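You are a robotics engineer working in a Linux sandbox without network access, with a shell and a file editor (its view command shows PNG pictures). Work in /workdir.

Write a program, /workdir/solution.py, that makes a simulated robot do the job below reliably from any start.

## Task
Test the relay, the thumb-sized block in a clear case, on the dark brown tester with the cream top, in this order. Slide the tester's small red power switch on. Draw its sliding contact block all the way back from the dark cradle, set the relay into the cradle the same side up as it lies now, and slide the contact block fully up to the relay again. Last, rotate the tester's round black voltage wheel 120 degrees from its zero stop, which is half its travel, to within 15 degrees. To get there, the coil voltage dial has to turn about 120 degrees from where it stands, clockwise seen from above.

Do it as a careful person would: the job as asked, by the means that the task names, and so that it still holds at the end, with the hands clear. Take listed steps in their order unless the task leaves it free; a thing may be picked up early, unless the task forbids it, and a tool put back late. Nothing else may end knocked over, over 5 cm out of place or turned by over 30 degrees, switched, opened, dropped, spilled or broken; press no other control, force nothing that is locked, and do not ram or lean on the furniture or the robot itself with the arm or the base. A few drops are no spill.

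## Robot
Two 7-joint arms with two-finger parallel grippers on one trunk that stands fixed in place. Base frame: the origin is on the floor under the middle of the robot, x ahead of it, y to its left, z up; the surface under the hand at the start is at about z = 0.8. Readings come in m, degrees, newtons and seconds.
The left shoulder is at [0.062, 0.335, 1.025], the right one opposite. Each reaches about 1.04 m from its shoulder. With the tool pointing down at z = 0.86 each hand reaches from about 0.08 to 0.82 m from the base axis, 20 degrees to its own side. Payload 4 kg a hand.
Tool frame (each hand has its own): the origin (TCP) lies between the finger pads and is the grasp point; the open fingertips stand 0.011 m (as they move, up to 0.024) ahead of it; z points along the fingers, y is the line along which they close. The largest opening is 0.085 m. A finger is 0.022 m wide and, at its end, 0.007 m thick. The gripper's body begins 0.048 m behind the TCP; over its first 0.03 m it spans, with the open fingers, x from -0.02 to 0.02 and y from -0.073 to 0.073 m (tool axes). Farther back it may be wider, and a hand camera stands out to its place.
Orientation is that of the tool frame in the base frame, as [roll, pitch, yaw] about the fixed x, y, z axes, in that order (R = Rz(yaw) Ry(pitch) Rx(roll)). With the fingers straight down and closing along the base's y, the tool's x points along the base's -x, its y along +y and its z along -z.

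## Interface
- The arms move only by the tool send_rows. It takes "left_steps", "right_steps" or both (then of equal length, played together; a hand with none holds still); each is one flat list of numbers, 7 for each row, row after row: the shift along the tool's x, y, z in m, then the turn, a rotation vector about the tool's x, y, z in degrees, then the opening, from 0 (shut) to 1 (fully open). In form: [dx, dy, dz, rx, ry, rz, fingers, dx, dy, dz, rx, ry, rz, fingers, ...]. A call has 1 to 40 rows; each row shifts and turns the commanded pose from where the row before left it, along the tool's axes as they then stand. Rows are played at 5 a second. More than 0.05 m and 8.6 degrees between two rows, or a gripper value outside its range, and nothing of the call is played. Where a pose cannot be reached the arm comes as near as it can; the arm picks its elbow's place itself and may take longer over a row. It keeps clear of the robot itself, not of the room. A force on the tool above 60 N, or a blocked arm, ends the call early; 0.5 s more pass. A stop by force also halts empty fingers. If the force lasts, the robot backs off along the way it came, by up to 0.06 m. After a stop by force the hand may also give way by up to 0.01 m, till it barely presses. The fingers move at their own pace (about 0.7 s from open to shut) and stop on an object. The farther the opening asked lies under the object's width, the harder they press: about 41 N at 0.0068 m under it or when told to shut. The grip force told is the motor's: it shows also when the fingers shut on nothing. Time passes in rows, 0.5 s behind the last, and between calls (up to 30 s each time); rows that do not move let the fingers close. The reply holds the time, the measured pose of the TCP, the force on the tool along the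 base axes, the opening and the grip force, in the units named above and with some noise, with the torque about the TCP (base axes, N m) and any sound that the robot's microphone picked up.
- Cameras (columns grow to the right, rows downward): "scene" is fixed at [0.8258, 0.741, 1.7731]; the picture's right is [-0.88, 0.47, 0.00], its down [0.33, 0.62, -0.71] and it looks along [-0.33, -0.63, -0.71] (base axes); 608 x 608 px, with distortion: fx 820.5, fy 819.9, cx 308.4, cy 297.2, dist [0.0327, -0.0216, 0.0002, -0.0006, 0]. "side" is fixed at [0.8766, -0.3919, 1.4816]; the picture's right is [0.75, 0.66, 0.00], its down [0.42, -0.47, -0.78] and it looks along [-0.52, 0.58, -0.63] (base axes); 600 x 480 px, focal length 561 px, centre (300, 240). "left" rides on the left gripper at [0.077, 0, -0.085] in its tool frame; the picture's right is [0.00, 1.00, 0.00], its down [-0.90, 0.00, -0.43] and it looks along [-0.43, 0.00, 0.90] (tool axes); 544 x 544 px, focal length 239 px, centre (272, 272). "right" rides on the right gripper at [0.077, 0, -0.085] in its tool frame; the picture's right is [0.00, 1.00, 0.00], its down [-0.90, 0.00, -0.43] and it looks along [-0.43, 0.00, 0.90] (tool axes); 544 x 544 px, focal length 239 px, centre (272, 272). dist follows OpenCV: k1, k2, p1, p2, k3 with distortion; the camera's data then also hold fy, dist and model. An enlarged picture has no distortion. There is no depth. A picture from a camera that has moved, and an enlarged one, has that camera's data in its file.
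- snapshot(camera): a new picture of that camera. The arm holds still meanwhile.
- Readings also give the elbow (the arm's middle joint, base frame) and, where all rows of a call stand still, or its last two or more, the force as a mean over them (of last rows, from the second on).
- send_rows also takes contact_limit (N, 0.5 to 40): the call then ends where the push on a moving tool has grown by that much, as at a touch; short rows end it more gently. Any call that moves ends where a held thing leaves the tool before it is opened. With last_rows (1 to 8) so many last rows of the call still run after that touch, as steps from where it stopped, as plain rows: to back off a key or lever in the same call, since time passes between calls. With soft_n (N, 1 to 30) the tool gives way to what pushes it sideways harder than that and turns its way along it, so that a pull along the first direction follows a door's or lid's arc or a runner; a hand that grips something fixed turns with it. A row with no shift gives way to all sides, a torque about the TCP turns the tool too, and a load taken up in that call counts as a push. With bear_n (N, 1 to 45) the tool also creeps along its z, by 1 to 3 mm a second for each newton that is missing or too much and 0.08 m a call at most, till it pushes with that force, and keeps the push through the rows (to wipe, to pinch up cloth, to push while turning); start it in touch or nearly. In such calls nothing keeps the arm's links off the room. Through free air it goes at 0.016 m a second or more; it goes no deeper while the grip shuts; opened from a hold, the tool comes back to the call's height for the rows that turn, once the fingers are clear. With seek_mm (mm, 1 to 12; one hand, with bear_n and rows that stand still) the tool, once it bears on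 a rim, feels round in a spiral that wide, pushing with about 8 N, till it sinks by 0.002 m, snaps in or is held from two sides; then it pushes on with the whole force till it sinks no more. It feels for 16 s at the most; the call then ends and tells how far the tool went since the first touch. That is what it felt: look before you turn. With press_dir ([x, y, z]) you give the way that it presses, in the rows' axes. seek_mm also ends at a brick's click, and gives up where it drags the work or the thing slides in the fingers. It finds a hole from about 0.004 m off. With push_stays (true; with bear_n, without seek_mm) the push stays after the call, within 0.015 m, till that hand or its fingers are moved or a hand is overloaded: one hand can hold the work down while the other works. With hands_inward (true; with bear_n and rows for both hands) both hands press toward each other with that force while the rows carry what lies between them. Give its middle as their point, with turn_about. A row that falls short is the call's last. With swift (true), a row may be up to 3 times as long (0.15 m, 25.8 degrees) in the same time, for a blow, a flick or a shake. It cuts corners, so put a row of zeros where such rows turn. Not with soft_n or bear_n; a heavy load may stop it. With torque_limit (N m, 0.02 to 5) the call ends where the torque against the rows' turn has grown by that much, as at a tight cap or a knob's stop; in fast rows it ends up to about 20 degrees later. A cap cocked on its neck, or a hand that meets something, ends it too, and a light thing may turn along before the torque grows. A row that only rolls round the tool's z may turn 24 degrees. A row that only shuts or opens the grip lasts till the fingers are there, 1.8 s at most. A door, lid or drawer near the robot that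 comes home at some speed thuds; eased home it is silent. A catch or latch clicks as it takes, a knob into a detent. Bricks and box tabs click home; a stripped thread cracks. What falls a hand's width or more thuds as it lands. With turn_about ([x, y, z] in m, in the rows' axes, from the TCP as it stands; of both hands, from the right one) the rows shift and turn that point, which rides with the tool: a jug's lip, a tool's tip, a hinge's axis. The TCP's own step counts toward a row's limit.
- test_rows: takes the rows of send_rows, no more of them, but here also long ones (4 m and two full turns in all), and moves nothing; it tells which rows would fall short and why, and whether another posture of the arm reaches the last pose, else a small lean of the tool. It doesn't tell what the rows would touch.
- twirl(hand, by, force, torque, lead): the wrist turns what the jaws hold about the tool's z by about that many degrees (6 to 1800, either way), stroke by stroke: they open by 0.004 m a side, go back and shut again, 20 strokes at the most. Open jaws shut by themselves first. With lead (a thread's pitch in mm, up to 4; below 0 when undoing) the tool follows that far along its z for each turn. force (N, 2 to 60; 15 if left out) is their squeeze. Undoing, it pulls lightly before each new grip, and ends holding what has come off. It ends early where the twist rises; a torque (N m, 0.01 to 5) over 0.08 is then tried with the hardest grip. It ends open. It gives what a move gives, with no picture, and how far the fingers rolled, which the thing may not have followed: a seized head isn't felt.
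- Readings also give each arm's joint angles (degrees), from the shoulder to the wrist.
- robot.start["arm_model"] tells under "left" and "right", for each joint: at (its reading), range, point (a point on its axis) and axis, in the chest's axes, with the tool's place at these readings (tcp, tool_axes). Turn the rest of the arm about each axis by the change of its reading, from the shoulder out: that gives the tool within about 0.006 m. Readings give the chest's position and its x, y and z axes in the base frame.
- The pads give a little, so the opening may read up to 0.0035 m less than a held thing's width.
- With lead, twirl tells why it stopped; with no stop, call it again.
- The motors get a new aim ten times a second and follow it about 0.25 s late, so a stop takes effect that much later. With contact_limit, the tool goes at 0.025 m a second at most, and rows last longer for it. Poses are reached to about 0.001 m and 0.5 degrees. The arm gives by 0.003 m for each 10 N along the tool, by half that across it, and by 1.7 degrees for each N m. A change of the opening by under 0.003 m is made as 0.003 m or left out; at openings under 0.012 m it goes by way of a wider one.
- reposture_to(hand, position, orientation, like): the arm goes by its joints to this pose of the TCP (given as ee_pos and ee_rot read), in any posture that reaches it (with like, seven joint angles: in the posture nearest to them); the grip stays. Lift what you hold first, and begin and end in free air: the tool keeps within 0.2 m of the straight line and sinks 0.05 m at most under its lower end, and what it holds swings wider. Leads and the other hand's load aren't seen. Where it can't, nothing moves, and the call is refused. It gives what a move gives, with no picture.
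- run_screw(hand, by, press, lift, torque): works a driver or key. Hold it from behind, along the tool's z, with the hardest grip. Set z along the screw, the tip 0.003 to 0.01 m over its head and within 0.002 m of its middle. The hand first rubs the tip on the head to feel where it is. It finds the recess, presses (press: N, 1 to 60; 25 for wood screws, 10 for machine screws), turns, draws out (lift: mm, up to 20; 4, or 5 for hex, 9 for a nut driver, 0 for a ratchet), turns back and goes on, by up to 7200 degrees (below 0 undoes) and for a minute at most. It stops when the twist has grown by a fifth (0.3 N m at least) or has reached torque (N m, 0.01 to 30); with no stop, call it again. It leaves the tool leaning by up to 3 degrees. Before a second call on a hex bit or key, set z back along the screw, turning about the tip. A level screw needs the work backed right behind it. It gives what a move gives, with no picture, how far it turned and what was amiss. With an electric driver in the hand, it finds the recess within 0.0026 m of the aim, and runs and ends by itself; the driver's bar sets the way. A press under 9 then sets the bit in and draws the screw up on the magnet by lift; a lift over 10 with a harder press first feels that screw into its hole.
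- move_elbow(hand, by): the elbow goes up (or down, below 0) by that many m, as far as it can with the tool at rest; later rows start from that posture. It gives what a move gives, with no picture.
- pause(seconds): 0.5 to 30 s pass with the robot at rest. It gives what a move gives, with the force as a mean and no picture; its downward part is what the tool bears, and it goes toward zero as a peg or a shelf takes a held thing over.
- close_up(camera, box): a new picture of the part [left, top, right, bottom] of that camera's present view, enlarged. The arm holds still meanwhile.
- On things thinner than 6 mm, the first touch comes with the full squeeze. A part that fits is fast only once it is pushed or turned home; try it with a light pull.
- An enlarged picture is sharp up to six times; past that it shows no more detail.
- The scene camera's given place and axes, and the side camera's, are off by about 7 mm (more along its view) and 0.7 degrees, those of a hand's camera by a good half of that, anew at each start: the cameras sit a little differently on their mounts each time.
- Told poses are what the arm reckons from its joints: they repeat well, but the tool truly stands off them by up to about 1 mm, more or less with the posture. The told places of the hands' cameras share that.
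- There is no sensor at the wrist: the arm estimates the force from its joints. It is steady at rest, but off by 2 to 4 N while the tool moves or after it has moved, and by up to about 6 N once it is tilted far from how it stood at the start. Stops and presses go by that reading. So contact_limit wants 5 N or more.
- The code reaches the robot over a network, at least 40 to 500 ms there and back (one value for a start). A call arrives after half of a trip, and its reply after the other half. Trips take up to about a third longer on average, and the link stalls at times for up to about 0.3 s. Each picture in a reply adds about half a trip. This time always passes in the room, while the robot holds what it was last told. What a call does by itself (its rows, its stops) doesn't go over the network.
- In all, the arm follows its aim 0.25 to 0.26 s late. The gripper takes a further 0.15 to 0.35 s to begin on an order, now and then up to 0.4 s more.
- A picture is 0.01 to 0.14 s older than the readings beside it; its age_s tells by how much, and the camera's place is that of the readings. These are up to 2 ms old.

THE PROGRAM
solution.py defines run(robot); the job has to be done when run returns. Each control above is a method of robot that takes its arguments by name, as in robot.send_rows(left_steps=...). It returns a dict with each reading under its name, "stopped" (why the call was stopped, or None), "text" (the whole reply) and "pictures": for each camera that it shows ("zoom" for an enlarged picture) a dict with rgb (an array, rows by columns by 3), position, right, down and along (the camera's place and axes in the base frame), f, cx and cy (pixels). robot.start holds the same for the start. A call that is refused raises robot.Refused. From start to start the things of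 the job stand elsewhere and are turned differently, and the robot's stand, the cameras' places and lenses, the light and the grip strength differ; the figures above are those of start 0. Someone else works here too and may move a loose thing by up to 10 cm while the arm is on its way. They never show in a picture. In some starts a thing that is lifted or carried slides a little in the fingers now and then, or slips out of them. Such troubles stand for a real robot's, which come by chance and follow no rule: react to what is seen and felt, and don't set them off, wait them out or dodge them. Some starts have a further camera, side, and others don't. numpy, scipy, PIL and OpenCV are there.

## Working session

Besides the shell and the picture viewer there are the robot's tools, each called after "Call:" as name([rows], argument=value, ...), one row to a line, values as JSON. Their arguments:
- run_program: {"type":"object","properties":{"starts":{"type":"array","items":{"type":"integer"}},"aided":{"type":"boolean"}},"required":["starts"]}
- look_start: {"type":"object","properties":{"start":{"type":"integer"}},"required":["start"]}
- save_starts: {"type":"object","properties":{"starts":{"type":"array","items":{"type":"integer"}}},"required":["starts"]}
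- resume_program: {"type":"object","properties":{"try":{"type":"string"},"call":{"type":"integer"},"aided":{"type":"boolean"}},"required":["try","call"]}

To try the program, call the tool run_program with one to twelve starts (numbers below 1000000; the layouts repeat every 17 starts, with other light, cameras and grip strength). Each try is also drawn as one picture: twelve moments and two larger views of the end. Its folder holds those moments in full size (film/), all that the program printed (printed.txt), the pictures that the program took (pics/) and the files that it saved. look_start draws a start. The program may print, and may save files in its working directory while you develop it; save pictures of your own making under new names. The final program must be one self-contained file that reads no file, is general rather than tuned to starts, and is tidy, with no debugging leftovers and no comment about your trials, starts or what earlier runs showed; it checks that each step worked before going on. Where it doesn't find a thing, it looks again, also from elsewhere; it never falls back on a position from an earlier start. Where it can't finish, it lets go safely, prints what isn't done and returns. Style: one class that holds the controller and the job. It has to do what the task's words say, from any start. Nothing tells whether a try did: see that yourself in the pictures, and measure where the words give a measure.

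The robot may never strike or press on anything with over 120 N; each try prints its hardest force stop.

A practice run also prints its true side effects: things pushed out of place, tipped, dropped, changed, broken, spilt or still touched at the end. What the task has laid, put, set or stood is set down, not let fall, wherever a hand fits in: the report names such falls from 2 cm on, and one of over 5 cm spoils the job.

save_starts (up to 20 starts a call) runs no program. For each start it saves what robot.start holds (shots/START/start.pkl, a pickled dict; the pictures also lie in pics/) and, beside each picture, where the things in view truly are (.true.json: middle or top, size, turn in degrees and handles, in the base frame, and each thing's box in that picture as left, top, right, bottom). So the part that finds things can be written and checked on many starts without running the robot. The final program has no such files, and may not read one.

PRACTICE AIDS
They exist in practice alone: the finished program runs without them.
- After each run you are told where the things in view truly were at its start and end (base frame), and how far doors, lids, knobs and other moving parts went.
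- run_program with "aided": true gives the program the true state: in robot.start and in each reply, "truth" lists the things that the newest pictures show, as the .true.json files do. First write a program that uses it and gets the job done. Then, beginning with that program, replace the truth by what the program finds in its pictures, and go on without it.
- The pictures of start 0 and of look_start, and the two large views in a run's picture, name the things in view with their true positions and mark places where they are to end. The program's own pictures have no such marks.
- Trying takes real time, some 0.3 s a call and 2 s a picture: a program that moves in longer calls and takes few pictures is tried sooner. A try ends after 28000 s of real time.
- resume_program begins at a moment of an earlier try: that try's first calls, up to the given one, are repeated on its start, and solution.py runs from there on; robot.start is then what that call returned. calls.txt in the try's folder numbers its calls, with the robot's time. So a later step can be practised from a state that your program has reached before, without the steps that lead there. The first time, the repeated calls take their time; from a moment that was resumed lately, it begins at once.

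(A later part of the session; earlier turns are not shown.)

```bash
        """The (column, row) of base-frame points; those behind the camera land far outside."""
        local = (np.asarray(points) - pic["pose"][:3, 3]) @ pic["pose"][:3, :3]
        flat = local[..., :2] / np.maximum(local[..., 2:], 1e-4)
        if pic.get("dist") is not None:
            r2 = np.minimum((flat ** 2).sum(-1, keepdims=True), 1.0)
            flat = flat * (1 + pic["dist"][0] * r2 + pic["dist"][1] * r2 ** 2)
        return flat * (pic["f"], pic.get("fy", pic["f"])) + (pic["cx"] - 0.5, pic["cy"] - 0.5)

    @staticmethod
    def pixels_per_m(pic, point):
        return pic["f"] / max((point - pic["pose"][:3, 3]) @ pic["pose"][:3, 2], 0.05)

    @staticmethod
    def sample(image, pixels):
        """Image values at a table of (column, row) pairs; NaN outside the image."""
        pixels = np.clip(pixels, -1e4, 1e4).astype(np.float32)
        return cv2.remap(image, pixels, None, cv2.INTER_LINEAR, borderValue=np.nan)

    def channel(self, pic, colour, point, blur):
        """A mix of the log colours, which shadows only offset, blurred by a length at a point."""
        image = np.log(pic["rgb"].astype(np.float32) + 10) @ np.float32(colour)
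        return cv2.GaussianBlur(image, (0, 0), max(0.5, blur * self.pixels_per_m(pic, point)))

    def plan_view(self, pic, colour, centre, radius, step):
        """The level plane through centre as seen from above, and the place of each cell."""
        ticks = np.arange(-round(radius / step), round(radius / step) + 1) * step
        x, y = np.meshgrid(ticks, ticks)
        places = np.stack([x, y, 0 * x], -1) + centre
        image = self.channel(pic, colour, centre, step / 3)
        return self.sample(image, self.project(pic, places)), places

    # ------------------------------------------------------------------ seeing the tester

    @staticmethod
    def local_contrast(image, sigma):
        seen = np.isfinite(image).astype(np.float32)
        image = np.nan_to_num(image)
        mean = cv2.GaussianBlur(image, (0, 0), sigma) / (cv2.GaussianBlur(seen, (0, 0), sigma) + 1e-3)
        return np.tanh((image - mean) / 0.4) * seen

    def panel_pattern(self, step):
        """The light and dark of the tester's top, with x to the right and y downward."""
        x, y = np.meshgrid(*[np.arange(-round(r / step), round(r / step) + 1) * step
                             for r in BODY[[1, 3]] + 2 * MM])
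        light = within(CREAM, x, y) & ~within(CRADLE[:4] - (0, 8 * MM, 0, 0), x, y, 2 * MM)
        light &= ~within(DISPLAY, x, y) | within(DISPLAY, x, y, -2 * MM)
        light &= ~within(SWITCH.box[:4] - (0, 0, SWITCH.travel, 0), x, y, 1.5 * MM)
        light &= np.hypot(x - DIAL_TOP[0], y - DIAL_TOP[1]) > 0.6 * DIAL_WIDTH
        pattern = cv2.GaussianBlur(light.astype(np.float32), (0, 0), 0.8)
        pattern = self.local_contrast(pattern, 15 * MM / step)
        return (pattern - pattern.mean()) / norm(pattern - pattern.mean())

    def panel_guesses(self, pic, count=3):
        """Rough poses at which the picture looks most like the tester's top, best first."""
        step, centre = 3 * MM, BENCH_MIDDLE + PANEL_HEIGHT * UP
        plan, places = self.plan_view(pic, (0.4, 0.6, 0), centre, 0.5, step)
        plan = self.local_contrast(plan, 15 * MM / step)
        pattern = self.panel_pattern(step)
        middle = len(plan) // 2
        peaks = []
        for yaw in range(0, 360, 3):
            turned = cv2.warpAffine(plan, cv2.getRotationMatrix2D((middle, middle), yaw, 1), plan.shape)
            energy = cv2.boxFilter(turned ** 2, -1, pattern.shape[::-1], normalize=False)
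            match = cv2.filter2D(turned, -1, pattern, borderType=cv2.BORDER_CONSTANT)
            match /= np.sqrt(energy + 0.05 * pattern.size)
            row, column = np.unravel_index(match.argmax(), match.shape)
            peaks.append((match[row, column], frame(centre, yaw) @ frame(places[row, column] - centre)))
        guesses = []
        for _, pose in sorted(peaks, key=lambda peak: -peak[0]):
            if all(abs(wrap(heading(pose) - heading(other))) > 20 for other in guesses):
                guesses.append(pose)
        return guesses[:count]

    @staticmethod
    def panel_edges():
        """Points on the rim of the cream face, with normals toward the cream."""
        x0, x1, y0, y1 = CREAM
        rim = [(x0, y0, 0), (x1, y0, 0), (x1, y1, 0), (x0, y1, 0), (x0, y0, 0)]
        points, tangents = along_lines([rim], 4 * MM)
        return points, np.cross(UP, tangents)

    def trace_edges(self, pic, tester, reach):
        """The camera's ray to the best dark-to-cream step near each edge point; NaN for none."""
        points, normals = self.panel_edges()
        offsets = np.linspace(-reach, reach, 61)
        places = carry(tester, points[:, None] + normals[:, None] * offsets[:, None])
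        green = cv2.GaussianBlur(pic["rgb"][..., 1].astype(np.float32), (0, 0), 0.8)
        profile = self.sample(green, self.project(pic, places))
        at = np.nan_to_num(np.gradient(cv2.blur(profile, (7, 1)) ** 2.2, axis=1)).argmax(1)
        clear = (at > 3) & (at < 57) & (profile[:, -1] > 1.1 * profile[:, 0])
        rays = carry(inv(pic["pose"]), places[np.arange(len(points)), at])
        return np.where(clear[:, None], rays, np.nan)

    def edge_misfit(self, rays, camera, tester):
        """How far, in mm, each ray meets the panel from its edge; NaN where there is no ray."""
        points, normals = self.panel_edges()
        view = inv(tester) @ camera
        rays = rays @ view[:3, :3].T
        hits = view[:3, 3] - rays * (view[2, 3] / rays[:, 2:])
        return ((hits - points) * normals).sum(1) / MM

    def fit_panel(self, pic, tester, level=True):
        """Fit the panel's edges: the tester's pose, the edge rays, and the share that fits.

        A level fit only slides and turns the tester on the bench; the other frees all six axes.
        """
        free = np.eye(6)[[0, 1, 3]] if level else np.eye(6)
        for reach in (7, 4, 2.5, 2):
            rays = self.trace_edges(pic, tester, reach * MM)
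            fit = least_squares(
                lambda v: np.nan_to_num(self.edge_misfit(rays, pic["pose"], tester @ nudge(v @ free))),
                np.zeros(len(free)), loss="cauchy", f_scale=reach / 7, max_nfev=30)
            tester = tester @ nudge(fit.x @ free)
        fits = np.abs(self.edge_misfit(rays, pic["pose"], tester)) < 0.6
        return tester, np.where(fits[:, None], rays, np.nan), fits.mean()

    def slider_position(self, pic, tester, slider):
        """How far a knob has slid: where its outline stands out most. None if it doesn't."""
        middle = carry(tester, corners(slider.box).mean(0))
        image = self.channel(pic, slider.colour, middle, 0.3 * MM)
        margin = 0.8 * MM * self.pixels_per_m(pic, middle)
        shifts = np.arange(-3 * MM, slider.travel + 3 * MM, 0.1 * MM)
        contrast = []
        for shift in shifts:
            outline = self.project(pic, carry(tester, corners(slider.box) + slider.way * shift))
            hull = cv2.convexHull(np.clip(outline, -2e3, 2e3).astype(np.float32))[:, 0]
            if len(hull) < 4:
                return None
            points, tangents = along_lines([np.vstack([hull, hull[:1]])], margin / 2)
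            inward = tangents[:, ::-1] * (-margin, margin)
            inside, outside = self.sample(image, np.stack([points + inward, points - inward]))
            contrast.append(np.nan_to_num(np.tanh((inside - outside) / 0.6)).mean())
        contrast = np.array(contrast)
        if contrast.max() < 0.25:
            return None
        return shifts[contrast >= 0.95 * contrast.max()].mean()

    def dial_angle(self, pic, tester):
        """How far the dial's white pointer has turned clockwise from zero. None if unseen."""
        centre, step = carry(tester, DIAL_TOP), 0.2 * MM
        plan, places = self.plan_view(pic, (0.3, 0.4, 0.3), centre, 12 * MM, step)
        plan = cv2.GaussianBlur(np.nan_to_num(plan), (0, 0), 1)
        ridge = cv2.morphologyEx(plan, cv2.MORPH_TOPHAT, cv2.getStructuringElement(cv2.MORPH_ELLIPSE, (15, 15)))
        ridge *= norm(places - centre, axis=-1) < 0.42 * DIAL_WIDTH
        _, labels = cv2.connectedComponents(np.uint8(ridge > 0.55 * ridge.max()))
        pointer = (places - centre)[labels == labels.flat[ridge.argmax()]][:, :2]
        if ridge.max() < 0.3 or len(pointer) < 30:
            return None
        spread, axes = np.linalg.eigh(np.cov(pointer.T))
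        outward = pointer.mean(0) @ axes[:, 1]
        if spread[1] < 5 * spread[0] or abs(outward) < 2 * MM:
            return None
        x, y = axes[:, 1] * outward
        return wrap(DIAL_ZERO + heading(tester) - np.degrees(np.arctan2(y, x)), -60)

    # ------------------------------------------------------------------ seeing the relay

    def relay_blobs(self, pic, centre, radius, count=3):
        """Places where a pale, relay-sized patch stands out from the blue bench, best first."""
        step = 2 * MM
        plan, places = self.plan_view(pic, (1.2, 0, -1), centre + 0.6 * RELAY_HEIGHT * UP, radius, step)
        seen = np.isfinite(plan)
        if not seen.any():
            return []
        bench = np.percentile(plan[seen], 10)
        pale = np.where(seen, np.clip((plan - bench) / 0.5, 0.3, 1), 0.3)
        inner = cv2.GaussianBlur(pale, (0, 0), 6 * MM / step)
        angles = np.linspace(0, 2 * np.pi, 12, endpoint=False)
        ring = np.sort([np.roll(inner, (round(20 * np.sin(a)), round(20 * np.cos(a))), (0, 1))
                        for a in angles], 0)
        contrast = inner - ring[[6, 8, 10]].mean(0)
        peaks = (contrast == cv2.dilate(contrast, np.ones((21, 21)))) & (contrast > 0.1)
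        return list(places[peaks][np.argsort(-contrast[peaks])][:count] - 0.6 * RELAY_HEIGHT * UP)

    def relay_match(self, pic, poses, blur):
        """For each of a stack of poses, how well the relay's bright lines show there (up to 1)."""
        points, tangents = along_lines(RELAY_EDGES + RELAY_WIRE + RELAY_PINS, 4.0 if blur > 0.5 else 2.0)
        middle = poses[:, :3, 3].mean(0)
        image = self.channel(pic, (0.6, 0.4, 0), middle, blur * MM)
        margin = (1.0 + 1.4 * blur) * MM * self.pixels_per_m(pic, middle)
        model = np.vstack([points, points + tangents]).T * MM
        match = []
        for part in np.array_split(poses, len(poses) // 2000 + 1):
            placed = (part[:, :3, :3] @ model + part[:, :3, 3:]).transpose(0, 2, 1)
            on, ahead = np.split(self.project(pic, placed), 2, axis=1)
            across = (ahead - on)[..., ::-1] * (1, -1)
            across *= margin / (norm(across, axis=-1, keepdims=True) + 1e-6)
            line = self.sample(image, on)
            sides = [np.tanh((line - self.sample(image, on + s * across)) / 0.35) for s in (1, -1)]
            match.append(np.nan_to_num(sides[0] + sides[1]).mean(1) / 2)
        return np.concatenate(match)

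    def fit_relay(self, pic, guess, spans):
        """The match and pose of the relay that fit best near a guess.

        spans gives the reach of the search along x, y, z (mm) and in yaw and pitch.
        """
        steps = np.array([1.25, 1.25, 1.25, 5.0, 5.0])
        pivot = frame((0, 0, RELAY_HEIGHT / 2))

        def around(pose, spans, steps):
            ticks = [np.arange(-(span // step), span // step + 1) * step for span, step in zip(spans, steps)]
            grid = np.stack(np.meshgrid(*ticks), -1).reshape(-1, 5)
            return pose @ pivot @ frame(grid[:, :3] * MM, grid[:, 3], grid[:, 4]) @ inv(pivot)

        poses = around(guess, spans, steps)
        match = self.relay_match(pic, poses, 0.7)
        fits = []
        for _ in range(3):
            pose = poses[match.argmax()]
            alike = np.abs(poses[:, :3] - pose[:3]).max(1) < (0.35, 0.35, 0.35, 4 * MM)
            match = np.where(alike.all(1), -1, match)
            for shrink in (0.4, 0.15):
                near = around(pose, 2.1 * shrink * steps * (np.array(spans) > 0), shrink * steps)
                fine = self.relay_match(pic, near, 0.3)
                pose = near[fine.argmax()]
            fits.append((fine.max(), pose))
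        return max(fits, key=lambda fit: fit[0])

EOF
cat > p_job.py <<'EOF'
    # ------------------------------------------------------------------ keeping track of the tester

    def spot_tester(self):
        """Find the tester roughly, in any camera: its panel's pattern with the red switch in place."""
        for camera in self.cameras:
            for guess in self.panel_guesses(self.snapshot(camera)):
                pic = self.close_up(camera, guess[:3, 3], 0.12)
                tester, _, share = self.fit_panel(pic, guess)
                if share > 0.25 and self.slider_position(pic, tester, SWITCH) is not None:
                    self.tester = tester
                    return True
        return False

    def find_tester(self):
        """Look for the tester, from further places on the arm's own side if need be."""
        lookouts = [(0.3, 0.35, 1.1), (0.5, 0.3, 1.05), (0.5, 0.16, 1.02)]
        while not self.spot_tester():
            if not lookouts:
                raise self.Failed("the tester isn't to be seen")
            self.go(np.array(lookouts.pop(0)), 0.0)

    def look_at_panel(self, yaw, tilt=0.0):
        """Take the hand over the panel and a picture of all of it."""
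        middle = self.tester[:3, 3]
        self.rise_to(middle[2] + 0.075)
        self.opening["left"] = FULL_OPENING
        self.go(carry(frame(middle, yaw), (0.03 + tilt * MM, 0, 0.115)), yaw, tilt=tilt, rest=3)
        return self.close_up("left", middle, 0.115)

    def calibrate(self):
        """Fit the hand camera's mount and the tester's pose together, from views all round."""
        for _ in range(3):
            first = wrap(heading(self.tester), -15, 180)
            views = []
            for turn, tilt in ((0, 0), (0, -20), (90, 0), (180, 0)):
                pic = self.look_at_panel(wrap(first + turn, -15, 270), tilt)
                guess = min(self.panel_guesses(pic), key=lambda pose: norm(pose - self.tester))
                _, rays, share = self.fit_panel(pic, guess, level=False)
                if share > 0.5:
                    views.append((self.tool(), rays))
                    self.tester = self.fit_panel(pic, guess)[0]
            if len(views) >= 3 and self.fit_mount(views):
                return
            self.find_tester()
        raise self.Failed("the hand camera's views of the tester don't agree")

    def fit_mount(self, views):
        """Take over the mount and tester's pose that fit the views, if they fit them well."""
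        doubt = np.array([5, 5, 8, 0.6, 0.6, 0.6, 50, 50, 1.5, 10])

        def poses(values):
            return self.mount["left"] @ nudge(values[:6]), self.tester @ nudge(values[6:])

        def misfit(values):
            mount, tester = poses(values)
            return np.concatenate([self.edge_misfit(rays, tool @ mount, tester) for tool, rays in views])

        fit = least_squares(lambda v: np.append(0.5 * np.nan_to_num(misfit(v)), v / doubt), np.zeros(10))
        if np.sqrt(np.nanmean(misfit(fit.x) ** 2)) > 0.8:
            return False
        self.mount["left"], self.tester = poses(fit.x)
        return True

    def survey(self, yaw=None):
        """Look at the panel afresh and update the tester's pose, which a push can shift."""
        yaw = self.nearest_yaw(heading(self.tester) + 90) if yaw is None else yaw
        for _ in range(3):
            self.view = self.look_at_panel(yaw)
            tester, _, share = self.fit_panel(self.view, self.tester)
            if share > 0.7:
                self.tester = tester
                return
            self.find_tester()
        raise self.Failed("the tester's panel isn't to be seen clearly")

    def read(self, reader, *arguments):
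        """Read a control in the last view of the panel, or else from other sides."""
        for turn in (90, 180, 0, None):
            value = reader(self.view, self.tester, *arguments)
            if value is not None:
                return value
            if turn is not None:
                self.survey(wrap(heading(self.tester) + turn, -15, 270))
        raise self.Failed("a control of the tester isn't to be seen")

    # ------------------------------------------------------------------ working the controls

    def reach_around(self, tips, yaw, opening):
        """Lower the open fingers around a knob, their tips to a point of the tester's frame."""
        goal = carry(self.tester, tips) + TIP_AHEAD * UP
        self.opening["left"] = opening
        self.go(np.array([*goal[:2], self.tester[2, 3] + 0.075]), yaw)
        self.go(goal + 18 * MM * UP, rest=3)
        return self.descend(goal)

    def slide(self, slider, goal):
        """Push a knob to one end of its travel, between loose fingers, till a picture shows it there."""
        gap = 4 * MM
        tips = corners(slider.box).mean(0)
        tips[2] = slider.box[5] - 7.5 * MM
        thickness = np.ptp(corners(slider.box) @ slider.way)
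        position = self.read(self.slider_position, slider)
        way = slider.way * (1 if goal > 0 else -1)
        for overtravel in (2 * MM, 3 * MM, 4 * MM):
            yaw = self.nearest_yaw(heading(self.tester) + 90 * abs(way[0]))
            if self.reach_around(tips + slider.way * position, yaw, thickness + 2 * gap):
                end = carry(self.tester, tips + slider.way * goal) + TIP_AHEAD * UP
                self.move(end + self.tester[:3, :3] @ way * (gap + overtravel), step=2.5 * MM)
                self.move(end, step=2.5 * MM, rest=1)
            self.survey(yaw)
            position = self.read(self.slider_position, slider)
            if abs(position - goal) < 1.2 * MM:
                return
        raise self.Failed(f"the {slider.name} stands {abs(position - goal) / MM:.1f} mm from its end")

    def set_dial(self):
        """Turn the dial by what its pointer lacks, till a picture shows it at the goal."""
        angle = self.read(self.dial_angle)
        for _ in range(4):
            turn = np.clip(DIAL_GOAL - angle, -150, 150)
            yaw = np.clip(self.yaw, max(turn, 0), 200 + min(turn, 0))
            if self.reach_around(DIAL_TOP - 10 * MM * UP, yaw, DIAL_WIDTH + 14 * MM):
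                if abs(self.grip(DIAL_WIDTH - 4 * MM) - DIAL_WIDTH) < 3.5 * MM:
                    self.move(self.place, self.yaw - turn)
                self.grip(DIAL_WIDTH + 14 * MM)
            self.survey(self.yaw)
            angle = self.read(self.dial_angle)
            if abs(angle - DIAL_GOAL) < 5:
                return
        raise self.Failed(f"the dial stands at {angle:.0f} degrees")

    # ------------------------------------------------------------------ the relay

    def support_height(self, point):
        """The height of what lies under a point: cradle, panel or bench."""
        x, y, _ = carry(inv(self.tester), point)
        if within(CRADLE, x, y):
            return self.tester[2, 3] + CRADLE[4]
        return self.tester[2, 3] - (0 if within(BODY, x, y) else PANEL_HEIGHT)

    def relay_on_bench(self, camera, centre, radius):
        """The pose of the relay on the bench around a point, or None."""
        centre = np.array([*centre[:2], self.tester[2, 3] - PANEL_HEIGHT])
        for spot in self.relay_blobs(self.snapshot(camera), centre, radius):
            pic = self.close_up(camera, spot + RELAY_HEIGHT / 2 * UP, 0.045)
            match, pose = self.fit_relay(pic, frame(spot), (12, 12, 0, 180, 0))
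            if match > RELAY_SEEN:
                return pose
        return None

    def relay_near(self, guess):
        """The pose of the relay where it lies about as guessed, by the hand's camera, or None."""
        spot = np.array([*guess[:2, 3], self.support_height(guess[:3, 3])])
        pic = self.close_up("left", spot + RELAY_HEIGHT / 2 * UP, 0.05)
        match, pose = self.fit_relay(pic, frame(spot, heading(guess)), (12, 12, 0, 180, 0))
        return pose if match > RELAY_SEEN else None

    def search_relay(self):
        """Look for the relay with every camera, and then again with the hand elsewhere."""
        for yaw in (None, 180.0, 120.0, 60.0):
            if yaw is not None:
                self.back_to_tester()
                self.survey(yaw)
            for camera in self.cameras:
                pose = self.relay_on_bench(camera, BENCH_MIDDLE, 0.4)
                if pose is not None:
                    return pose
        raise self.Failed("the relay isn't to be seen")

    def over_tester(self, point, margin=0.0):
        return within(BODY, *carry(inv(self.tester), point)[:2], margin)

    def back_to_tester(self):
        """Bring the empty hand out from under the lamp, to where it can rise."""
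        if not self.over_tester(self.place, 0.05):
            self.rise_to(self.tester[2, 3] + 0.022)
            self.travel(carry(self.tester, GATE) + 0.06 * UP, self.yaw)
        self.rise_to(self.tester[2, 3] + 0.075)
        self.set_elbow(1.4)

    def hover(self, position, yaw):
        """Bring the open hand over a place on the bench or the tester."""
        self.opening["left"] = FULL_OPENING
        if self.over_tester(position, 0.05):
            self.back_to_tester()
            self.go(np.array([*position[:2], self.place[2]]), yaw)
            return
        if self.over_tester(self.place, 0.05):
            gate = carry(self.tester, GATE)
            self.rise_to(self.tester[2, 3] + 0.075)
            self.go(np.array([*gate[:2], self.place[2]]), yaw, rest=0)
            self.go(gate + 0.06 * UP, rest=0)
        self.rise_to(position[2] + 0.06)
        if not self.travel(position + 0.06 * UP, yaw):
            raise self.Failed("the arm met something on its way to the relay")

    def approach_relay(self):
        """Follow the relay with the hand till the hand's camera shows it right under the fingers."""
        for _ in range(8):
            if self.relay is None:
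                self.relay = self.search_relay()
            self.hover(carry(self.relay, RELAY_GRIP * (1, 1, 0)), self.nearest_yaw(heading(self.relay)))
            self.relay = self.relay_near(self.relay)
            if self.relay is None:
                self.relay = self.relay_on_bench("left", self.place, 0.2)
            if self.relay is not None:
                offset = norm((carry(self.relay, RELAY_GRIP) - self.place)[:2])
                if offset < 8 * MM and abs(wrap(heading(self.relay) - self.yaw, -90, 180)) < 8:
                    return
        raise self.Failed("the hand doesn't get over the relay")

    def holding(self):
        return abs(self.reading["left_width"] - RELAY_WIDTH + MM) < 3 * MM

    def grasp_relay(self):
        """Take the relay by the sides of its case. False if the fingers don't get it."""
        goal = carry(self.relay, RELAY_GRIP) + TIP_AHEAD * UP
        self.opening["left"] = RELAY_WIDTH + 18 * MM
        self.go(goal + 24 * MM * UP, self.yaw + wrap(heading(self.relay) - self.yaw, -90, 180), rest=4)
        if not self.descend(goal):
            return False
        self.grip(RELAY_WIDTH - 8 * MM)
        self.held = inv(self.tool()) @ self.relay
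        return self.holding()

    def check_hold(self):
        """Measure how the relay sits in the fingers now. False if it doesn't show there."""
        guess = self.tool() @ self.held
        pic = self.close_up("left", carry(guess, RELAY_HEIGHT / 2 * UP), 0.045)
        match, pose = self.fit_relay(pic, guess, (9, 1.3, 6.5, 0, 20))
        if match > RELAY_SEEN:
            self.held = inv(self.tool()) @ pose
        return match > RELAY_SEEN

    def tool_for(self, spot, yaw):
        """The place of the TCP that, at a yaw, has the held relay's lowest edge level with a spot."""
        relay = frame(yaw=yaw) @ TOOL_DOWN @ self.held
        return spot - relay[:3, 3] + abs(relay[2, 0]) * RELAY_LENGTH / 2 * UP

    def carry_relay(self):
        """Carry the relay low to just over the cradle, pins to the block. False if it is lost."""
        turn = heading(self.tester) - heading(self.tool() @ self.held)
        yaw = wrap(self.yaw + turn, -20)
        seat = carry(self.tester, SEAT)
        if not self.over_tester(self.place):
            start = carry(inv(self.tester), (self.tool() @ self.held)[:3, 3])
            lifted = start + 20 * MM * UP
            for spot in (lifted, np.minimum(lifted, (GATE[0], np.inf, np.inf)), GATE + 20 * MM * UP):
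                if not self.travel(self.tool_for(carry(self.tester, spot), self.yaw), self.yaw):
                    return False
            self.set_elbow(1.4)
            if not (self.holding() and self.move(self.place, yaw) and self.check_hold()):
                return False
        over = self.tool_for(seat + 7 * MM * UP, yaw)
        self.rise_to(over[2])
        return self.holding() and self.move(over, yaw, rest=3) and self.check_hold()

    def set_down(self, spot):
        """Lower the held relay onto a spot till it touches, and let go."""
        goal = self.tool_for(spot, self.yaw)
        if self.move(np.array([*goal[:2], max(self.place[2] - 0.03, goal[2] + 6 * MM)]), step=0.01):
            self.move(goal - 4 * MM * UP, step=1.5 * MM, contact_limit=6)

    def release(self):
        """Open the fingers, with the relay set down first if they hold it."""
        if self.held is not None:
            spot = (self.tool() @ self.held)[:3, 3]
            if self.holding() and spot[2] > self.support_height(spot) + 2 * MM:
                self.set_down(np.array([*spot[:2], self.support_height(spot)]))
            self.relay, self.held = self.tool() @ self.held, None
        self.grip(max(self.opening["left"], RELAY_WIDTH + 10 * MM))

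    def relay_is_seated(self):
        """Whether the hand's camera shows the relay flat in the cradle, pins to the block."""
        self.relay = self.relay_near(self.tester @ frame(SEAT))
        if self.relay is None:
            return False
        x, y, _ = carry(inv(self.tester), self.relay[:3, 3]) - SEAT
        return -4.5 * MM < x < 8 * MM and abs(y) < 3 * MM and abs(wrap(heading(self.relay) - heading(self.tester))) < 8

    def seat_relay(self):
        for _ in range(7):
            self.approach_relay()
            arrived = self.grasp_relay() and self.carry_relay()
            if arrived:
                self.set_down(carry(self.tester, SEAT))
            self.release()
            if arrived:
                self.survey()
                if self.relay_is_seated():
                    return
        raise self.Failed("the relay doesn't come to lie in the cradle")

    # ------------------------------------------------------------------ the job

    def prepare(self):
        self.find_tester()
        self.lamp = carry(self.tester, LAMP)
        self.park_right_arm()
        self.calibrate()
        self.survey(self.yaw)

    def check_all(self):
        """Make sure in the last view that the earlier steps still hold."""
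        for slider in (SWITCH, BLOCK):
            if abs(self.read(self.slider_position, slider) - slider.travel) > 2 * MM:
                raise self.Failed(f"the {slider.name} hasn't stayed at its end")
        if not self.relay_is_seated():
            raise self.Failed("the relay hasn't stayed in the cradle")

    def withdraw(self):
        """Let go of whatever the fingers hold and take the hand clear."""
        try:
            if self.lamp is not None:
                self.release()
                self.back_to_tester()
                self.rise_to(self.tester[2, 3] + 0.15)
        except (self.Failed, self.robot.Refused) as trouble:
            print("The hand couldn't be taken clear:", trouble)

    def run(self):
        steps = [("finding the tester", self.prepare),
                 ("switching it on", lambda: self.slide(SWITCH, SWITCH.travel)),
                 ("drawing the block back", lambda: self.slide(BLOCK, 0.0)),
                 ("setting the relay into the cradle", self.seat_relay),
                 ("sliding the block up", lambda: self.slide(BLOCK, BLOCK.travel)),
                 ("turning the dial", self.set_dial),
                 ("the last check", self.check_all)]
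        try:
            while steps:
                steps[0][1]()
                steps.pop(0)
            print("The relay is in the tester, the power is on and the dial is set.")
        except (self.Failed, self.robot.Refused) as trouble:
            print(f"Stopped: {trouble}. Not done: {', '.join(name for name, _ in steps)}.")
        self.withdraw()


def run(robot):
    RelayTest(robot).run()
EOF
cat > p_dev.py <<'EOF'


import pickle, time, functools
np.set_printoptions(precision=4, suppress=True, linewidth=220)
class Dev(RelayTest):
    log = []
    truth = {}
    def note(self, rep):
        t = rep.get("truth")
        if t is not None:
            if isinstance(t, dict): t = t.get("things", t)
            self.truth = {x["name"]: x for x in t}
    def picture(self, camera, raw):
        p = RelayTest.picture(self, camera, raw)
        if raw is not self.robot.start["pictures"][camera]:
            q = dict(p); q["rgb"] = cv2.imencode(".png", p["rgb"])[1]; p["n"] = len(self.log)
            self.log.append(dict(cam=camera, pic=q, truth=self.truth, tool=self.tool(), tester=self.tester, held=self.held, relay=self.relay, mount=self.mount["left"], width=self.reading["left_width"], where=list(STACK)))
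        return p
STACK = []
def show(v):
    if isinstance(v, np.ndarray) and v.shape == (4, 4):
        return "[%.1f %.1f %.1f y%.1f p%.1f]" % (*v[:3, 3] * 1000, heading(v), -np.degrees(np.arcsin(v[2, 0])))
    if isinstance(v, np.ndarray): return str(v) if v.size < 8 else "."
    if isinstance(v, dict): return "pic%s" % v.get("n")
    if isinstance(v, Slider): return v.name
    if isinstance(v, (tuple, list)): return "(" + ", ".join(show(x) for x in v) + ")"
    if isinstance(v, float): return "%.4g" % v
    return str(v)
def traced(name):
    f = getattr(RelayTest, name)
    @functools.wraps(f)
    def g(self, *a, **k):
        STACK.append(name); t = time.process_time()
        try: r = f(self, *a, **k)
        finally: STACK.pop()
        l = self.reading; x = ""
        if name in ("move", "grip", "set_elbow"):
            h = k.get("hand", "left")
            x = " | t%.0f %s F%s w%.4f g%.0f el%s q6,7 %s %s" % (l["clock"], show(self.tool(h)), l[h + "_contact_force"], l[h + "_width"], l[h + "_gripper_force"], np.round(l[h + "_elbow"], 2), l[h + "_joint angles"][5:], (l["stopped"] or "")[:110])
        if name in ("fit_relay", "slider_position", "dial_angle") and self.truth:
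            T = self.truth; c = T.get("clear relay", {})
            x = " | TRUE " + str((c.get("centre"), c.get("yaw", -90) + 90, c.get("tilt")) if name == "fit_relay" else T.get("coil voltage dial" if name == "dial_angle" else "contact block" if a[2] is BLOCK else "relay tester power switch", {}).get("now"))
        if name == "fit_mount":
            x = " | " + show(self.tester) + " mount " + str(self.mount["left"][:3, 3] * 1000); a = ()
        if name == "check_hold": x = " | held " + show(inv(TOOL_DOWN) @ self.held)
        print(" " * len(STACK) + name, show(a), {i: show(j) for i, j in k.items()} or "", "->", show(r), x, "cpu%.1f" % (time.process_time() - t) if name.startswith("fit") else "")
        return r
    setattr(Dev, name, g)
for _n in TRACE:
    traced(_n)
class Spy:
    def __init__(self, robot): self._r = robot; self.dev = None
    def __getattr__(self, n):
        v = getattr(self._r, n)
        if n in ("snapshot", "close_up"):
            def f(**k):
                rep = v(**k); self.dev.note(rep); return rep
            return f
        return v
def run(robot):
    spy = Spy(robot); d = spy.dev = Dev(spy)
    try: d.run()
    finally: pickle.dump(d.log, open("log.pkl", "wb"))
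EOF
cat > build.py <<'EOF'
import sys
s=''.join(open(f).read() for f in ['p_head.py','p_arm.py','p_see.py','p_job.py'])
open('final.py','w').write(s)
if 'final' not in sys.argv:
    s+='\nTRACE="move grip set_elbow fit_panel fit_mount slider_position dial_angle fit_relay check_hold relay_blobs grasp_relay carry_relay relay_is_seated slide set_dial survey search_relay approach_relay release".split()\n'+open('p_dev.py').read()
open('solution.py','w').write(s)
EOF
python3 build.py && python3 -c "import solution" && python3 -m pyflakes final.py 2>/dev/null; wc final.py
```

```text
  824  4814 40272 final.py
```

Call:
run_program(starts=[1], aided=true)

```text
start 1: the program ran to its end; ended at 171 s after 110 calls; force stops 0; side effects: none; picture: runs/006_start1/film.png
truly, at the start (base frame, m): relay tester power switch middle [0.564, 0.088, 0.845], slid to 0.0 (shut 0.0, open 0.012); contact block middle [0.617, 0.128, 0.855], slid to 0.0195 (shut 0.0, open 0.02); clear relay middle [0.294, 0.049, 0.81], turned 170.0 degrees; relay cradle top [0.588, 0.128, 0.841], turned -90.0 degrees; coil voltage dial middle [0.584, 0.032, 0.846], turned to 0.0 degrees (shut 0.0, open 240.0); chip tester test key middle [0.568, -0.238, 0.84], slid to -0.0 (shut 0.0, open 0.002); test socket lid middle [0.613, -0.244, 0.853], turned to -0.0 degrees (shut 0.0, open 105.0); spare memory chip middle [0.524, -0.118, 0.806], turned -90.0 degrees; chip tester power switch middle [0.567, -0.306, 0.845], slid to 0.0 (shut 0.0, open 0.012); spare memory chip middle [0.55, -0.118, 0.806], turned -98.0 degrees; spare memory chip middle [0.576, -0.118, 0.806], turned -82.0 degrees; chip tray middle [0.55, -0.09, 0.805], turned -90.0 degrees; window EPROM middle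 [0.523, -0.068, 0.806], turned -94.0 degrees; window EPROM middle [0.55, -0.068, 0.806], turned -89.0 degrees; chip tester middle [0.595, -0.28, 0.828], turned -90.0 degrees; window EPROM middle [0.577, -0.068, 0.806], turned -94.0 degrees
truly, at the end (base frame, m): relay tester power switch middle [0.564, 0.076, 0.845], slid to 0.012 (shut 0.0, open 0.012); contact block middle [0.616, 0.128, 0.855], slid to 0.0194 (shut 0.0, open 0.02); clear relay middle [0.585, 0.128, 0.851], turned -90.0 degrees; relay cradle top [0.588, 0.128, 0.841], turned -90.0 degrees; coil voltage dial middle [0.584, 0.032, 0.846], turned to 118.4 degrees (shut 0.0, open 240.0); sprung relay contacts middle [0.607, 0.127, 0.852], slid to 0.0018 (shut 0.0, open 0.004); relay tester middle [0.594, 0.08, 0.822], turned -90.0 degrees; window EPROM middle [0.577, -0.068, 0.806], turned -94.0 degrees; window EPROM middle [0.55, -0.068, 0.806], turned -89.0 degrees; UV eraser start key middle [0.807, -0.058, 0.874], slid to -0.0 (shut 0.0, open 0.002); window EPROM middle [0.523, -0.068, 0.806], turned -94.0 degrees; chip tray middle [0.55, -0.09, 0.805], turned -90.0 degrees; spare memory chip middle [0.576, -0.118, 0.806], turned -82.0 degrees; UV eraser power switch middle [0.806, -0.106, 0.879], slid to 0.0 (shut 0.0, open 0.012); spare memory chip middle [0.55, -0.118, 0.806], turned -98.0 degrees; spare memory chip middle [0.524, -0.118, 0.806], turned -90.0 degrees
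truly, parts that move: relay tester power switch slides from 0 (shut) to 12 (open) mm: 0 at the start, 0 to 12 on the way, 12 at the end; contact block slides from 0 (shut) to 20 (open) mm: 19.5 at the start, -0 to 19.5 on the way, 19.4 at the end; coil voltage dial turns from 0 (shut) to 240 (open) degrees: 0 at the start, 0 to 118.7 on the way, 118.4 at the end; chip tester test key slides from 0 (shut) to 2 (open) mm: -0 at the start, -0 to -0 on the way, -0 at the end; test socket lid turns from 0 (shut) to 105 (open) degrees: -0 at the start, -0 to -0 on the way, -0 at the end; chip tester power switch slides from 0 (shut) to 12 (open) mm: 0 at the start, 0 to 0 on the way, 0 at the end; sprung relay contacts slides from 0 (shut) to 4 (open) mm: -0 at the start, -0 to 1.9 on the way, 1.8 at the end; UV eraser start key slides from 0 (shut) to 2 (open) mm: -0 at the start, -0 to -0 on the way, -0 at the end
 (pic21, [599.6 79.4 837.2 y0.5 p-0.0])  -> 1.432  | TRUE 0.0 
 move ([0.584  0.0313 0.9122], 118.6)  -> True  | t152 [584.1 30.8 912.8 y118.9 p-0.1] F[0.0, 1.3, -1.9] w0.0340 g0 el[0.34 0.21 1.31] q6,7 [72.9, 26.4]  
 move ([0.584  0.0313 0.8848], None) {'rest': '3'} -> True  | t153 [583.9 30.8 885.1 y118.8 p-0.1] F[-1.7, 1.5, -3.5] w0.0340 g0 el[0.35 0.21 1.31] q6,7 [68.9, 26.1]  
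 move ([0.584  0.0313 0.8668]) {'step': '0.004', 'contact_limit': '8'} -> True  | t155 [584.1 31.2 867.0 y118.8 p-0.1] F[0.7, 1.5, 0.5] w0.0340 g0 el[0.35 0.2  1.3 ] q6,7 [66.5, 26.0]  
 grip (0.016)  -> 0.0216  | t157 [583.9 31.1 867.2 y118.8 p-0.2] F[0.7, 1.6, 1.0] w0.0216 g20 el[0.35 0.2  1.3 ] q6,7 [66.5, 26.0]  
 move ([0.584  0.0313 0.8669], 0.1673)  -> True  | t161 [583.3 31.3 867.2 y-0.0 p-0.2] F[-3.9, 2.1, 1.8] w0.0216 g20 el[0.39 0.26 1.27] q6,7 [71.5, 131.2]  
 grip (0.034)  -> 0.0343  | t163 [584.4 31.0 867.6 y0.3 p-0.2] F[-1.7, 2.2, -0.4] w0.0343 g0 el[0.39 0.26 1.27] q6,7 [71.5, 131.1]  
  move ([0.5838 0.0313 0.9122]) {'step': '0.015', 'rest': '0'} -> True  | t164 [584.1 31.2 913.0 y0.3 p-0.1] F[0.1, 0.8, -0.3] w0.0343 g0 el[0.38 0.26 1.29] q6,7 [77.2, 132.5]  
  move ([0.6296 0.0795 0.9522], 0.1171) {'tilt': '0', 'rest': '3'} -> True  | t166 [629.7 79.4 952.4 y0.3 p-0.0] F[0.4, 0.5, -1.0] w0.0853 g0 el[0.39 0.28 1.28] q6,7 [85.5, 141.2]  
  fit_panel (pic22, [599.6 79.4 837.2 y0.5 p-0.0])  -> ([599.6 79.2 837.2 y0.5 p-0.0], ., 1)  cpu0.0
 survey (0.1171)  -> None  
 dial_angle (pic22, [599.6 79.2 837.2 y0.5 p-0.0])  -> 118.2  | TRUE 118.4 
set_dial ()  -> None  
slider_position (pic22, [599.6 79.2 837.2 y0.5 p-0.0], power switch)  -> 0.0118  | TRUE 0.012 
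slider_position (pic22, [599.6 79.2 837.2 y0.5 p-0.0], contact block)  -> 0.01855  | TRUE 0.0194 
 fit_relay (pic23, [587.2 127.1 840.2 y0.5 p-0.0], (12, 12, 0, 180, 0))  -> (0.5127025, [584.0 127.6 840.2 y0.5 p-0.0])  | TRUE ([0.585, 0.128, 0.851], 0.0, 0) cpu0.3
relay_is_seated ()  -> True  
The relay is in the tester, the power is on and the dial is set.
 grip (0.085)  -> 0.0853  | t168 [629.7 79.3 952.4 y0.3 p-0.0] F[0.4, 0.4, -1.0] w0.0853 g0 el[0.39 0.28 1.28] q6,7 [85.5, 141.2]  
release ()  -> None  
set_elbow (1.4)  -> None  | t170 [629.7 79.1 952.7 y0.3 p-0.0] F[0.3, 1.4, 1.4] w0.0853 g0 el[0.36 0.23 1.31] q6,7 [81.9, 152.4]  
move ([0.6296 0.0795 0.9872]) {'step': '0.015', 'rest': '0'} -> True  | t171 [629.9 79.3 987.5 y0.2 p0.0] F[-2.1, -0.7, -0.8] w0.0853 g0 el[0.35 0.23 1.31] q6,7 [87.6, 152.6]
```

```bash
cd /workdir && cut -c1-230 runs/006_start1/printed.txt | grep -v "^ *move.*True" | head -90
```

```text
fit_panel (pic1, [594.0 90.0 838.0 y-0.0 p-0.0])  -> ([592.5 88.9 838.0 y-0.6 p-0.0], ., 1)  cpu0.0
slider_position (pic1, [592.5 88.9 838.0 y-0.6 p-0.0], power switch)  -> -5.204e-18  | TRUE 0.0 
fit_panel (pic2, [603.0 81.0 838.0 y-0.0 p-0.0]) {'level': 'False'} -> ([604.1 81.0 829.2 y0.1 p0.1], ., 1)  cpu0.1
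fit_panel (pic2, [603.0 81.0 838.0 y-0.0 p-0.0])  -> ([598.8 78.3 838.0 y0.0 p-0.0], ., 0.4926)  cpu0.0
fit_panel (pic3, [603.0 81.0 838.0 y-0.0 p-0.0]) {'level': 'False'} -> ([606.8 81.0 830.9 y0.2 p0.1], ., 1)  cpu0.1
fit_panel (pic3, [603.0 81.0 838.0 y-0.0 p-0.0])  -> ([600.0 77.9 838.0 y0.2 p-0.0], ., 0.5)  cpu0.0
fit_panel (pic4, [597.0 81.0 838.0 y-0.0 p-0.0]) {'level': 'False'} -> ([598.3 83.3 828.9 y0.1 p0.1], ., 0.9706)  cpu0.1
fit_panel (pic4, [597.0 81.0 838.0 y-0.0 p-0.0])  -> ([595.4 84.3 838.0 y0.1 p-0.0], ., 0.5074)  cpu0.1
fit_panel (pic5, [597.0 78.0 838.0 y-0.0 p-0.0]) {'level': 'False'} -> ([595.9 77.3 829.0 y0.2 p-0.1], ., 1)  cpu0.1
fit_panel (pic5, [597.0 78.0 838.0 y-0.0 p-0.0])  -> ([595.0 80.8 838.0 y0.2 p-0.0], ., 0.4853)  cpu0.0
fit_mount ()  -> True  | [600.1 79.2 837.2 y0.2 p-0.0] mount [ 80.9919  -2.2335 -92.8728] cpu0.1
 fit_panel (pic6, [600.1 79.2 837.2 y0.2 p-0.0])  -> ([600.2 79.1 837.2 y0.2 p-0.0], ., 1)  cpu0.0
survey (179.4)  -> None  
 slider_position (pic6, [600.2 79.1 837.2 y0.2 p-0.0], power switch)  -> -0.0001  | TRUE 0.0 
  fit_panel (pic7, [600.2 79.1 837.2 y0.2 p-0.0])  -> ([600.0 79.0 837.2 y0.2 p-0.0], ., 0.9926)  cpu0.0
 survey (180.2)  -> None  
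 slider_position (pic7, [600.0 79.0 837.2 y0.2 p-0.0], power switch)  -> 0.0118  | TRUE 0.012 
slide (power switch, 0.012)  -> None  
 slider_position (pic7, [600.0 79.0 837.2 y0.2 p-0.0], contact block)  -> 0.0191  | TRUE 0.0195 
  fit_panel (pic8, [600.0 79.0 837.2 y0.2 p-0.0])  -> ([599.8 79.3 837.2 y0.2 p-0.0], ., 0.9632)  cpu0.0
 survey (90.16)  -> None  
 slider_position (pic8, [599.8 79.3 837.2 y0.2 p-0.0], contact block)  -> -0.00075  | TRUE -0.0 
slide (contact block, 0)  -> None  
  relay_blobs (pic9, [0.48   0.     0.7992], 0.4)  -> ([0.284  0.064  0.7992], [ 0.766  -0.4     0.7992], [ 0.686  -0.396   0.7992])  
  fit_relay (pic10, [284.0 64.0 799.2 y-0.0 p-0.0], (12, 12, 0, 180, 0))  -> (0.7661707, [284.1 59.8 799.2 y-101.2 p-0.0])  | TRUE ([0.294, 0.049, 0.81], 260.0, 0) cpu0.3
 search_relay ()  -> [284.1 59.8 799.2 y-101.2 p-0.0]  
 fit_relay (pic11, [284.1 59.8 799.2 y-101.3 p0.0], (12, 12, 0, 180, 0))  -> (0.62793374, [294.5 49.2 799.2 y-100.5 p-0.0])  | TRUE ([0.294, 0.049, 0.81], 260.0, 0) cpu0.3
 set_elbow (1.15)  -> None  | t62 [285.0 63.1 859.1 y78.9 p-0.1] F[-1.2, 1.4, 1.2] w0.0853 g0 el[0.46 0.33 1.16] q6,7 [90.2, -21.7]  
 fit_relay (pic12, [294.5 49.2 799.2 y-100.5 p0.0], (12, 12, 0, 180, 0))  -> (0.49706596, [294.3 49.6 799.2 y-99.3 p-0.0])  | TRUE ([0.294, 0.049, 0.81], 260.0, 0) cpu0.3
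approach_relay ()  -> None  
 grip (0.0184)  -> 0.0265  | t70 [294.4 53.2 829.3 y80.7 p0.0] F[0.2, 0.3, 0.9] w0.0265 g20 el[0.46 0.32 1.14] q6,7 [88.3, -22.9]  
grasp_relay ()  -> True  
 move ([0.4498 0.1305 0.8493], 80.71)  -> False  | t76 [449.1 130.8 850.0 y80.7 p0.3] F[1.1, 0.0, 0.4] w0.0184 g0 el[0.46 0.44 1.12] q6,7 [96.7, 8.5] stopped in row 4 (left hand): the held thing left the tool; the commanded pose i
carry_relay ()  -> False  
 grip (0.0364)  -> 0.0365  | t78 [449.2 130.8 849.9 y80.7 p0.3] F[0.7, -0.2, 0.8] w0.0365 g0 el[0.45 0.44 1.12] q6,7 [96.6, 8.5]  
release ()  -> None  
 fit_relay (pic13, [449.0 127.3 799.2 y-99.3 p0.0], (12, 12, 0, 180, 0))  -> (0.6377391, [436.2 120.5 799.2 y-99.3 p-0.0])  | TRUE ([0.436, 0.12, 0.81], 261.0, 0) cpu0.3
 fit_relay (pic14, [436.2 120.5 799.2 y-99.3 p0.0], (12, 12, 0, 180, 0))  -> (0.47332785, [436.1 120.8 799.2 y-97.8 p-0.0])  | TRUE ([0.436, 0.12, 0.81], 261.0, 0) cpu0.3
approach_relay ()  -> None  
 grip (0.0184)  -> 0.0265  | t89 [436.9 124.5 829.4 y82.1 p-0.0] F[-0.9, -0.6, 1.8] w0.0265 g20 el[0.46 0.44 1.11] q6,7 [94.0, 4.3]  
grasp_relay ()  -> True  
 move ([0.4369 0.1245 0.8494], 82.17)  -> False  | t90 [437.0 124.3 849.7 y82.1 p-0.0] F[1.5, -0.6, 2.1] w0.0175 g0 el[0.46 0.44 1.12] q6,7 [95.7, 4.8] stopped in row 3 (left hand): the held thing left the tool; the commanded pose
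carry_relay ()  -> False  
 grip (0.0364)  -> 0.0365  | t93 [437.0 124.3 849.7 y82.1 p-0.0] F[1.4, -0.6, 2.1] w0.0365 g0 el[0.46 0.44 1.12] q6,7 [95.7, 4.8]  
release ()  -> None  
 fit_relay (pic15, [436.2 120.6 799.2 y-97.8 p0.0], (12, 12, 0, 180, 0))  -> (0.537323, [439.3 124.7 799.2 y-95.0 p-0.0])  | TRUE ([0.439, 0.124, 0.81], 263.0, 0) cpu0.3
approach_relay ()  -> None  
 grip (0.0184)  -> 0.0265  | t102 [439.8 128.1 828.7 y85.0 p-0.0] F[-0.5, -0.9, 0.4] w0.0265 g20 el[0.46 0.44 1.11] q6,7 [93.6, 2.3]  
grasp_relay ()  -> True  
 set_elbow (1.4)  -> None  | t109 [450.2 130.0 849.2 y85.1 p-0.0] F[-0.4, 0.3, -0.6] w0.0265 g20 el[0.29 0.29 1.38] q6,7 [46.1, 51.7]  
  fit_relay (pic16, [453.8 129.5 819.3 y0.0 p-0.2], (9, 1.3, 6.5, 0, 20))  -> (0.49558502, [451.8 129.7 817.8 y0.0 p0.3])  | TRUE ([0.454, 0.13, 0.831], 0.0, 0) cpu0.1
 check_hold ()  -> True  | held [-1.4 -0.1 -31.0 y180.0 p0.5] 
  fit_relay (pic17, [587.4 127.8 846.9 y0.4 p0.5], (9, 1.3, 6.5, 0, 20))  -> (0.44505945, [587.2 127.6 847.2 y0.4 p0.5])  | TRUE ([0.59, 0.128, 0.86], 1.0, 0) cpu0.1
 check_hold ()  -> True  | held [-1.2 0.1 -30.7 y180.0 p0.5] 
carry_relay ()  -> True  
 grip (0.0364)  -> 0.0365  | t122 [586.7 127.5 869.3 y-179.6 p-0.0] F[1.4, 1.8, 1.3] w0.0365 g0 el[0.33 0.22 1.33] q6,7 [61.3, -19.5]  
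release ()  -> None  
 fit_panel (pic18, [599.8 79.3 837.2 y0.2 p-0.0])  -> ([600.1 79.3 837.2 y0.2 p-0.0], ., 0.9485)  cpu0.0
survey ()  -> None  
 fit_relay (pic19, [587.9 127.2 840.2 y0.2 p-0.0], (12, 12, 0, 180, 0))  -> (0.4167716, [590.0 127.8 840.2 y1.7 p-0.0])  | TRUE ([0.591, 0.128, 0.851], 1.0, 0) cpu0.3
relay_is_seated ()  -> True  
 slider_position (pic18, [600.1 79.3 837.2 y0.2 p-0.0], contact block)  -> -0.00075  | TRUE 0.0 
  fit_panel (pic20, [600.1 79.3 837.2 y0.2 p-0.0])  -> ([600.1 79.5 837.2 y0.2 p-0.0], ., 0.9632)  cpu0.0
 survey (90.2)  -> None  
 slider_position (pic20, [600.1 79.5 837.2 y0.2 p-0.0], contact block)  -> 0.01875  | TRUE 0.0195 
  fit_panel (pic21, [600.1 79.5 837.2 y0.2 p-0.0])  -> ([599.6 79.4 837.2 y0.5 p-0.0], ., 0.9632)  cpu0.0
 survey (90.17)  -> None  
 slider_position (pic21, [599.6 79.4 837.2 y0.5 p-0.0], contact block)  -> 0.01885  | TRUE 0.0195 
slide (contact block, 0.02)  -> None  
 dial_angle (pic21, [599.6 79.4 837.2 y0.5 p-0.0])  -> 1.432  | TRUE 0.0 
 grip (0.016)  -> 0.0216  | t157 [583.9 31.1 867.2 y118.8 p-0.2] F[0.7, 1.6, 1.0] w0.0216 g20 el[0.35 0.2  1.3 ] q6,7 [66.5, 26.0]  
 grip (0.034)  -> 0.0343  | t163 [584.4 31.0 867.6 y0.3 p-0.2] F[-1.7, 2.2, -0.4] w0.0343 g0 el[0.39 0.26 1.27] q6,7 [71.5, 131.1]  
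  fit_panel (pic22, [599.6 79.4 837.2 y0.5 p-0.0])  -> ([599.6 79.2 837.2 y0.5 p-0.0], ., 1)  cpu0.0
 survey (0.1171)  -> None  
 dial_angle (pic22, [599.6 79.2 837.2 y0.5 p-0.0])  -> 118.2  | TRUE 118.4 
set_dial ()  -> None  
slider_position (pic22, [599.6 79.2 837.2 y0.5 p-0.0], power switch)  -> 0.0118  | TRUE 0.012 
slider_position (pic22, [599.6 79.2 837.2 y0.5 p-0.0], contact block)  -> 0.01855  | TRUE 0.0194 
 fit_relay (pic23, [587.2 127.1 840.2 y0.5 p-0.0], (12, 12, 0, 180, 0))  -> (0.5127025, [584.0 127.6 840.2 y0.5 p-0.0])  | TRUE ([0.585, 0.128, 0.851], 0.0, 0) cpu0.3
relay_is_seated ()  -> True  
The relay is in the tester, the power is on and the dial is set.
 grip (0.085)  -> 0.0853  | t168 [629.7 79.3 952.4 y0.3 p-0.0] F[0.4, 0.4, -1.0] w0.0853 g0 el[0.39 0.28 1.28] q6,7 [85.5, 141.2]  
release ()  -> None  
set_elbow (1.4)  -> None  | t170 [629.7 79.1 952.7 y0.3 p-0.0] F[0.3, 1.4, 1.4] w0.0853 g0 el[0.36 0.23 1.31] q6,7 [81.9, 152.4]  
```

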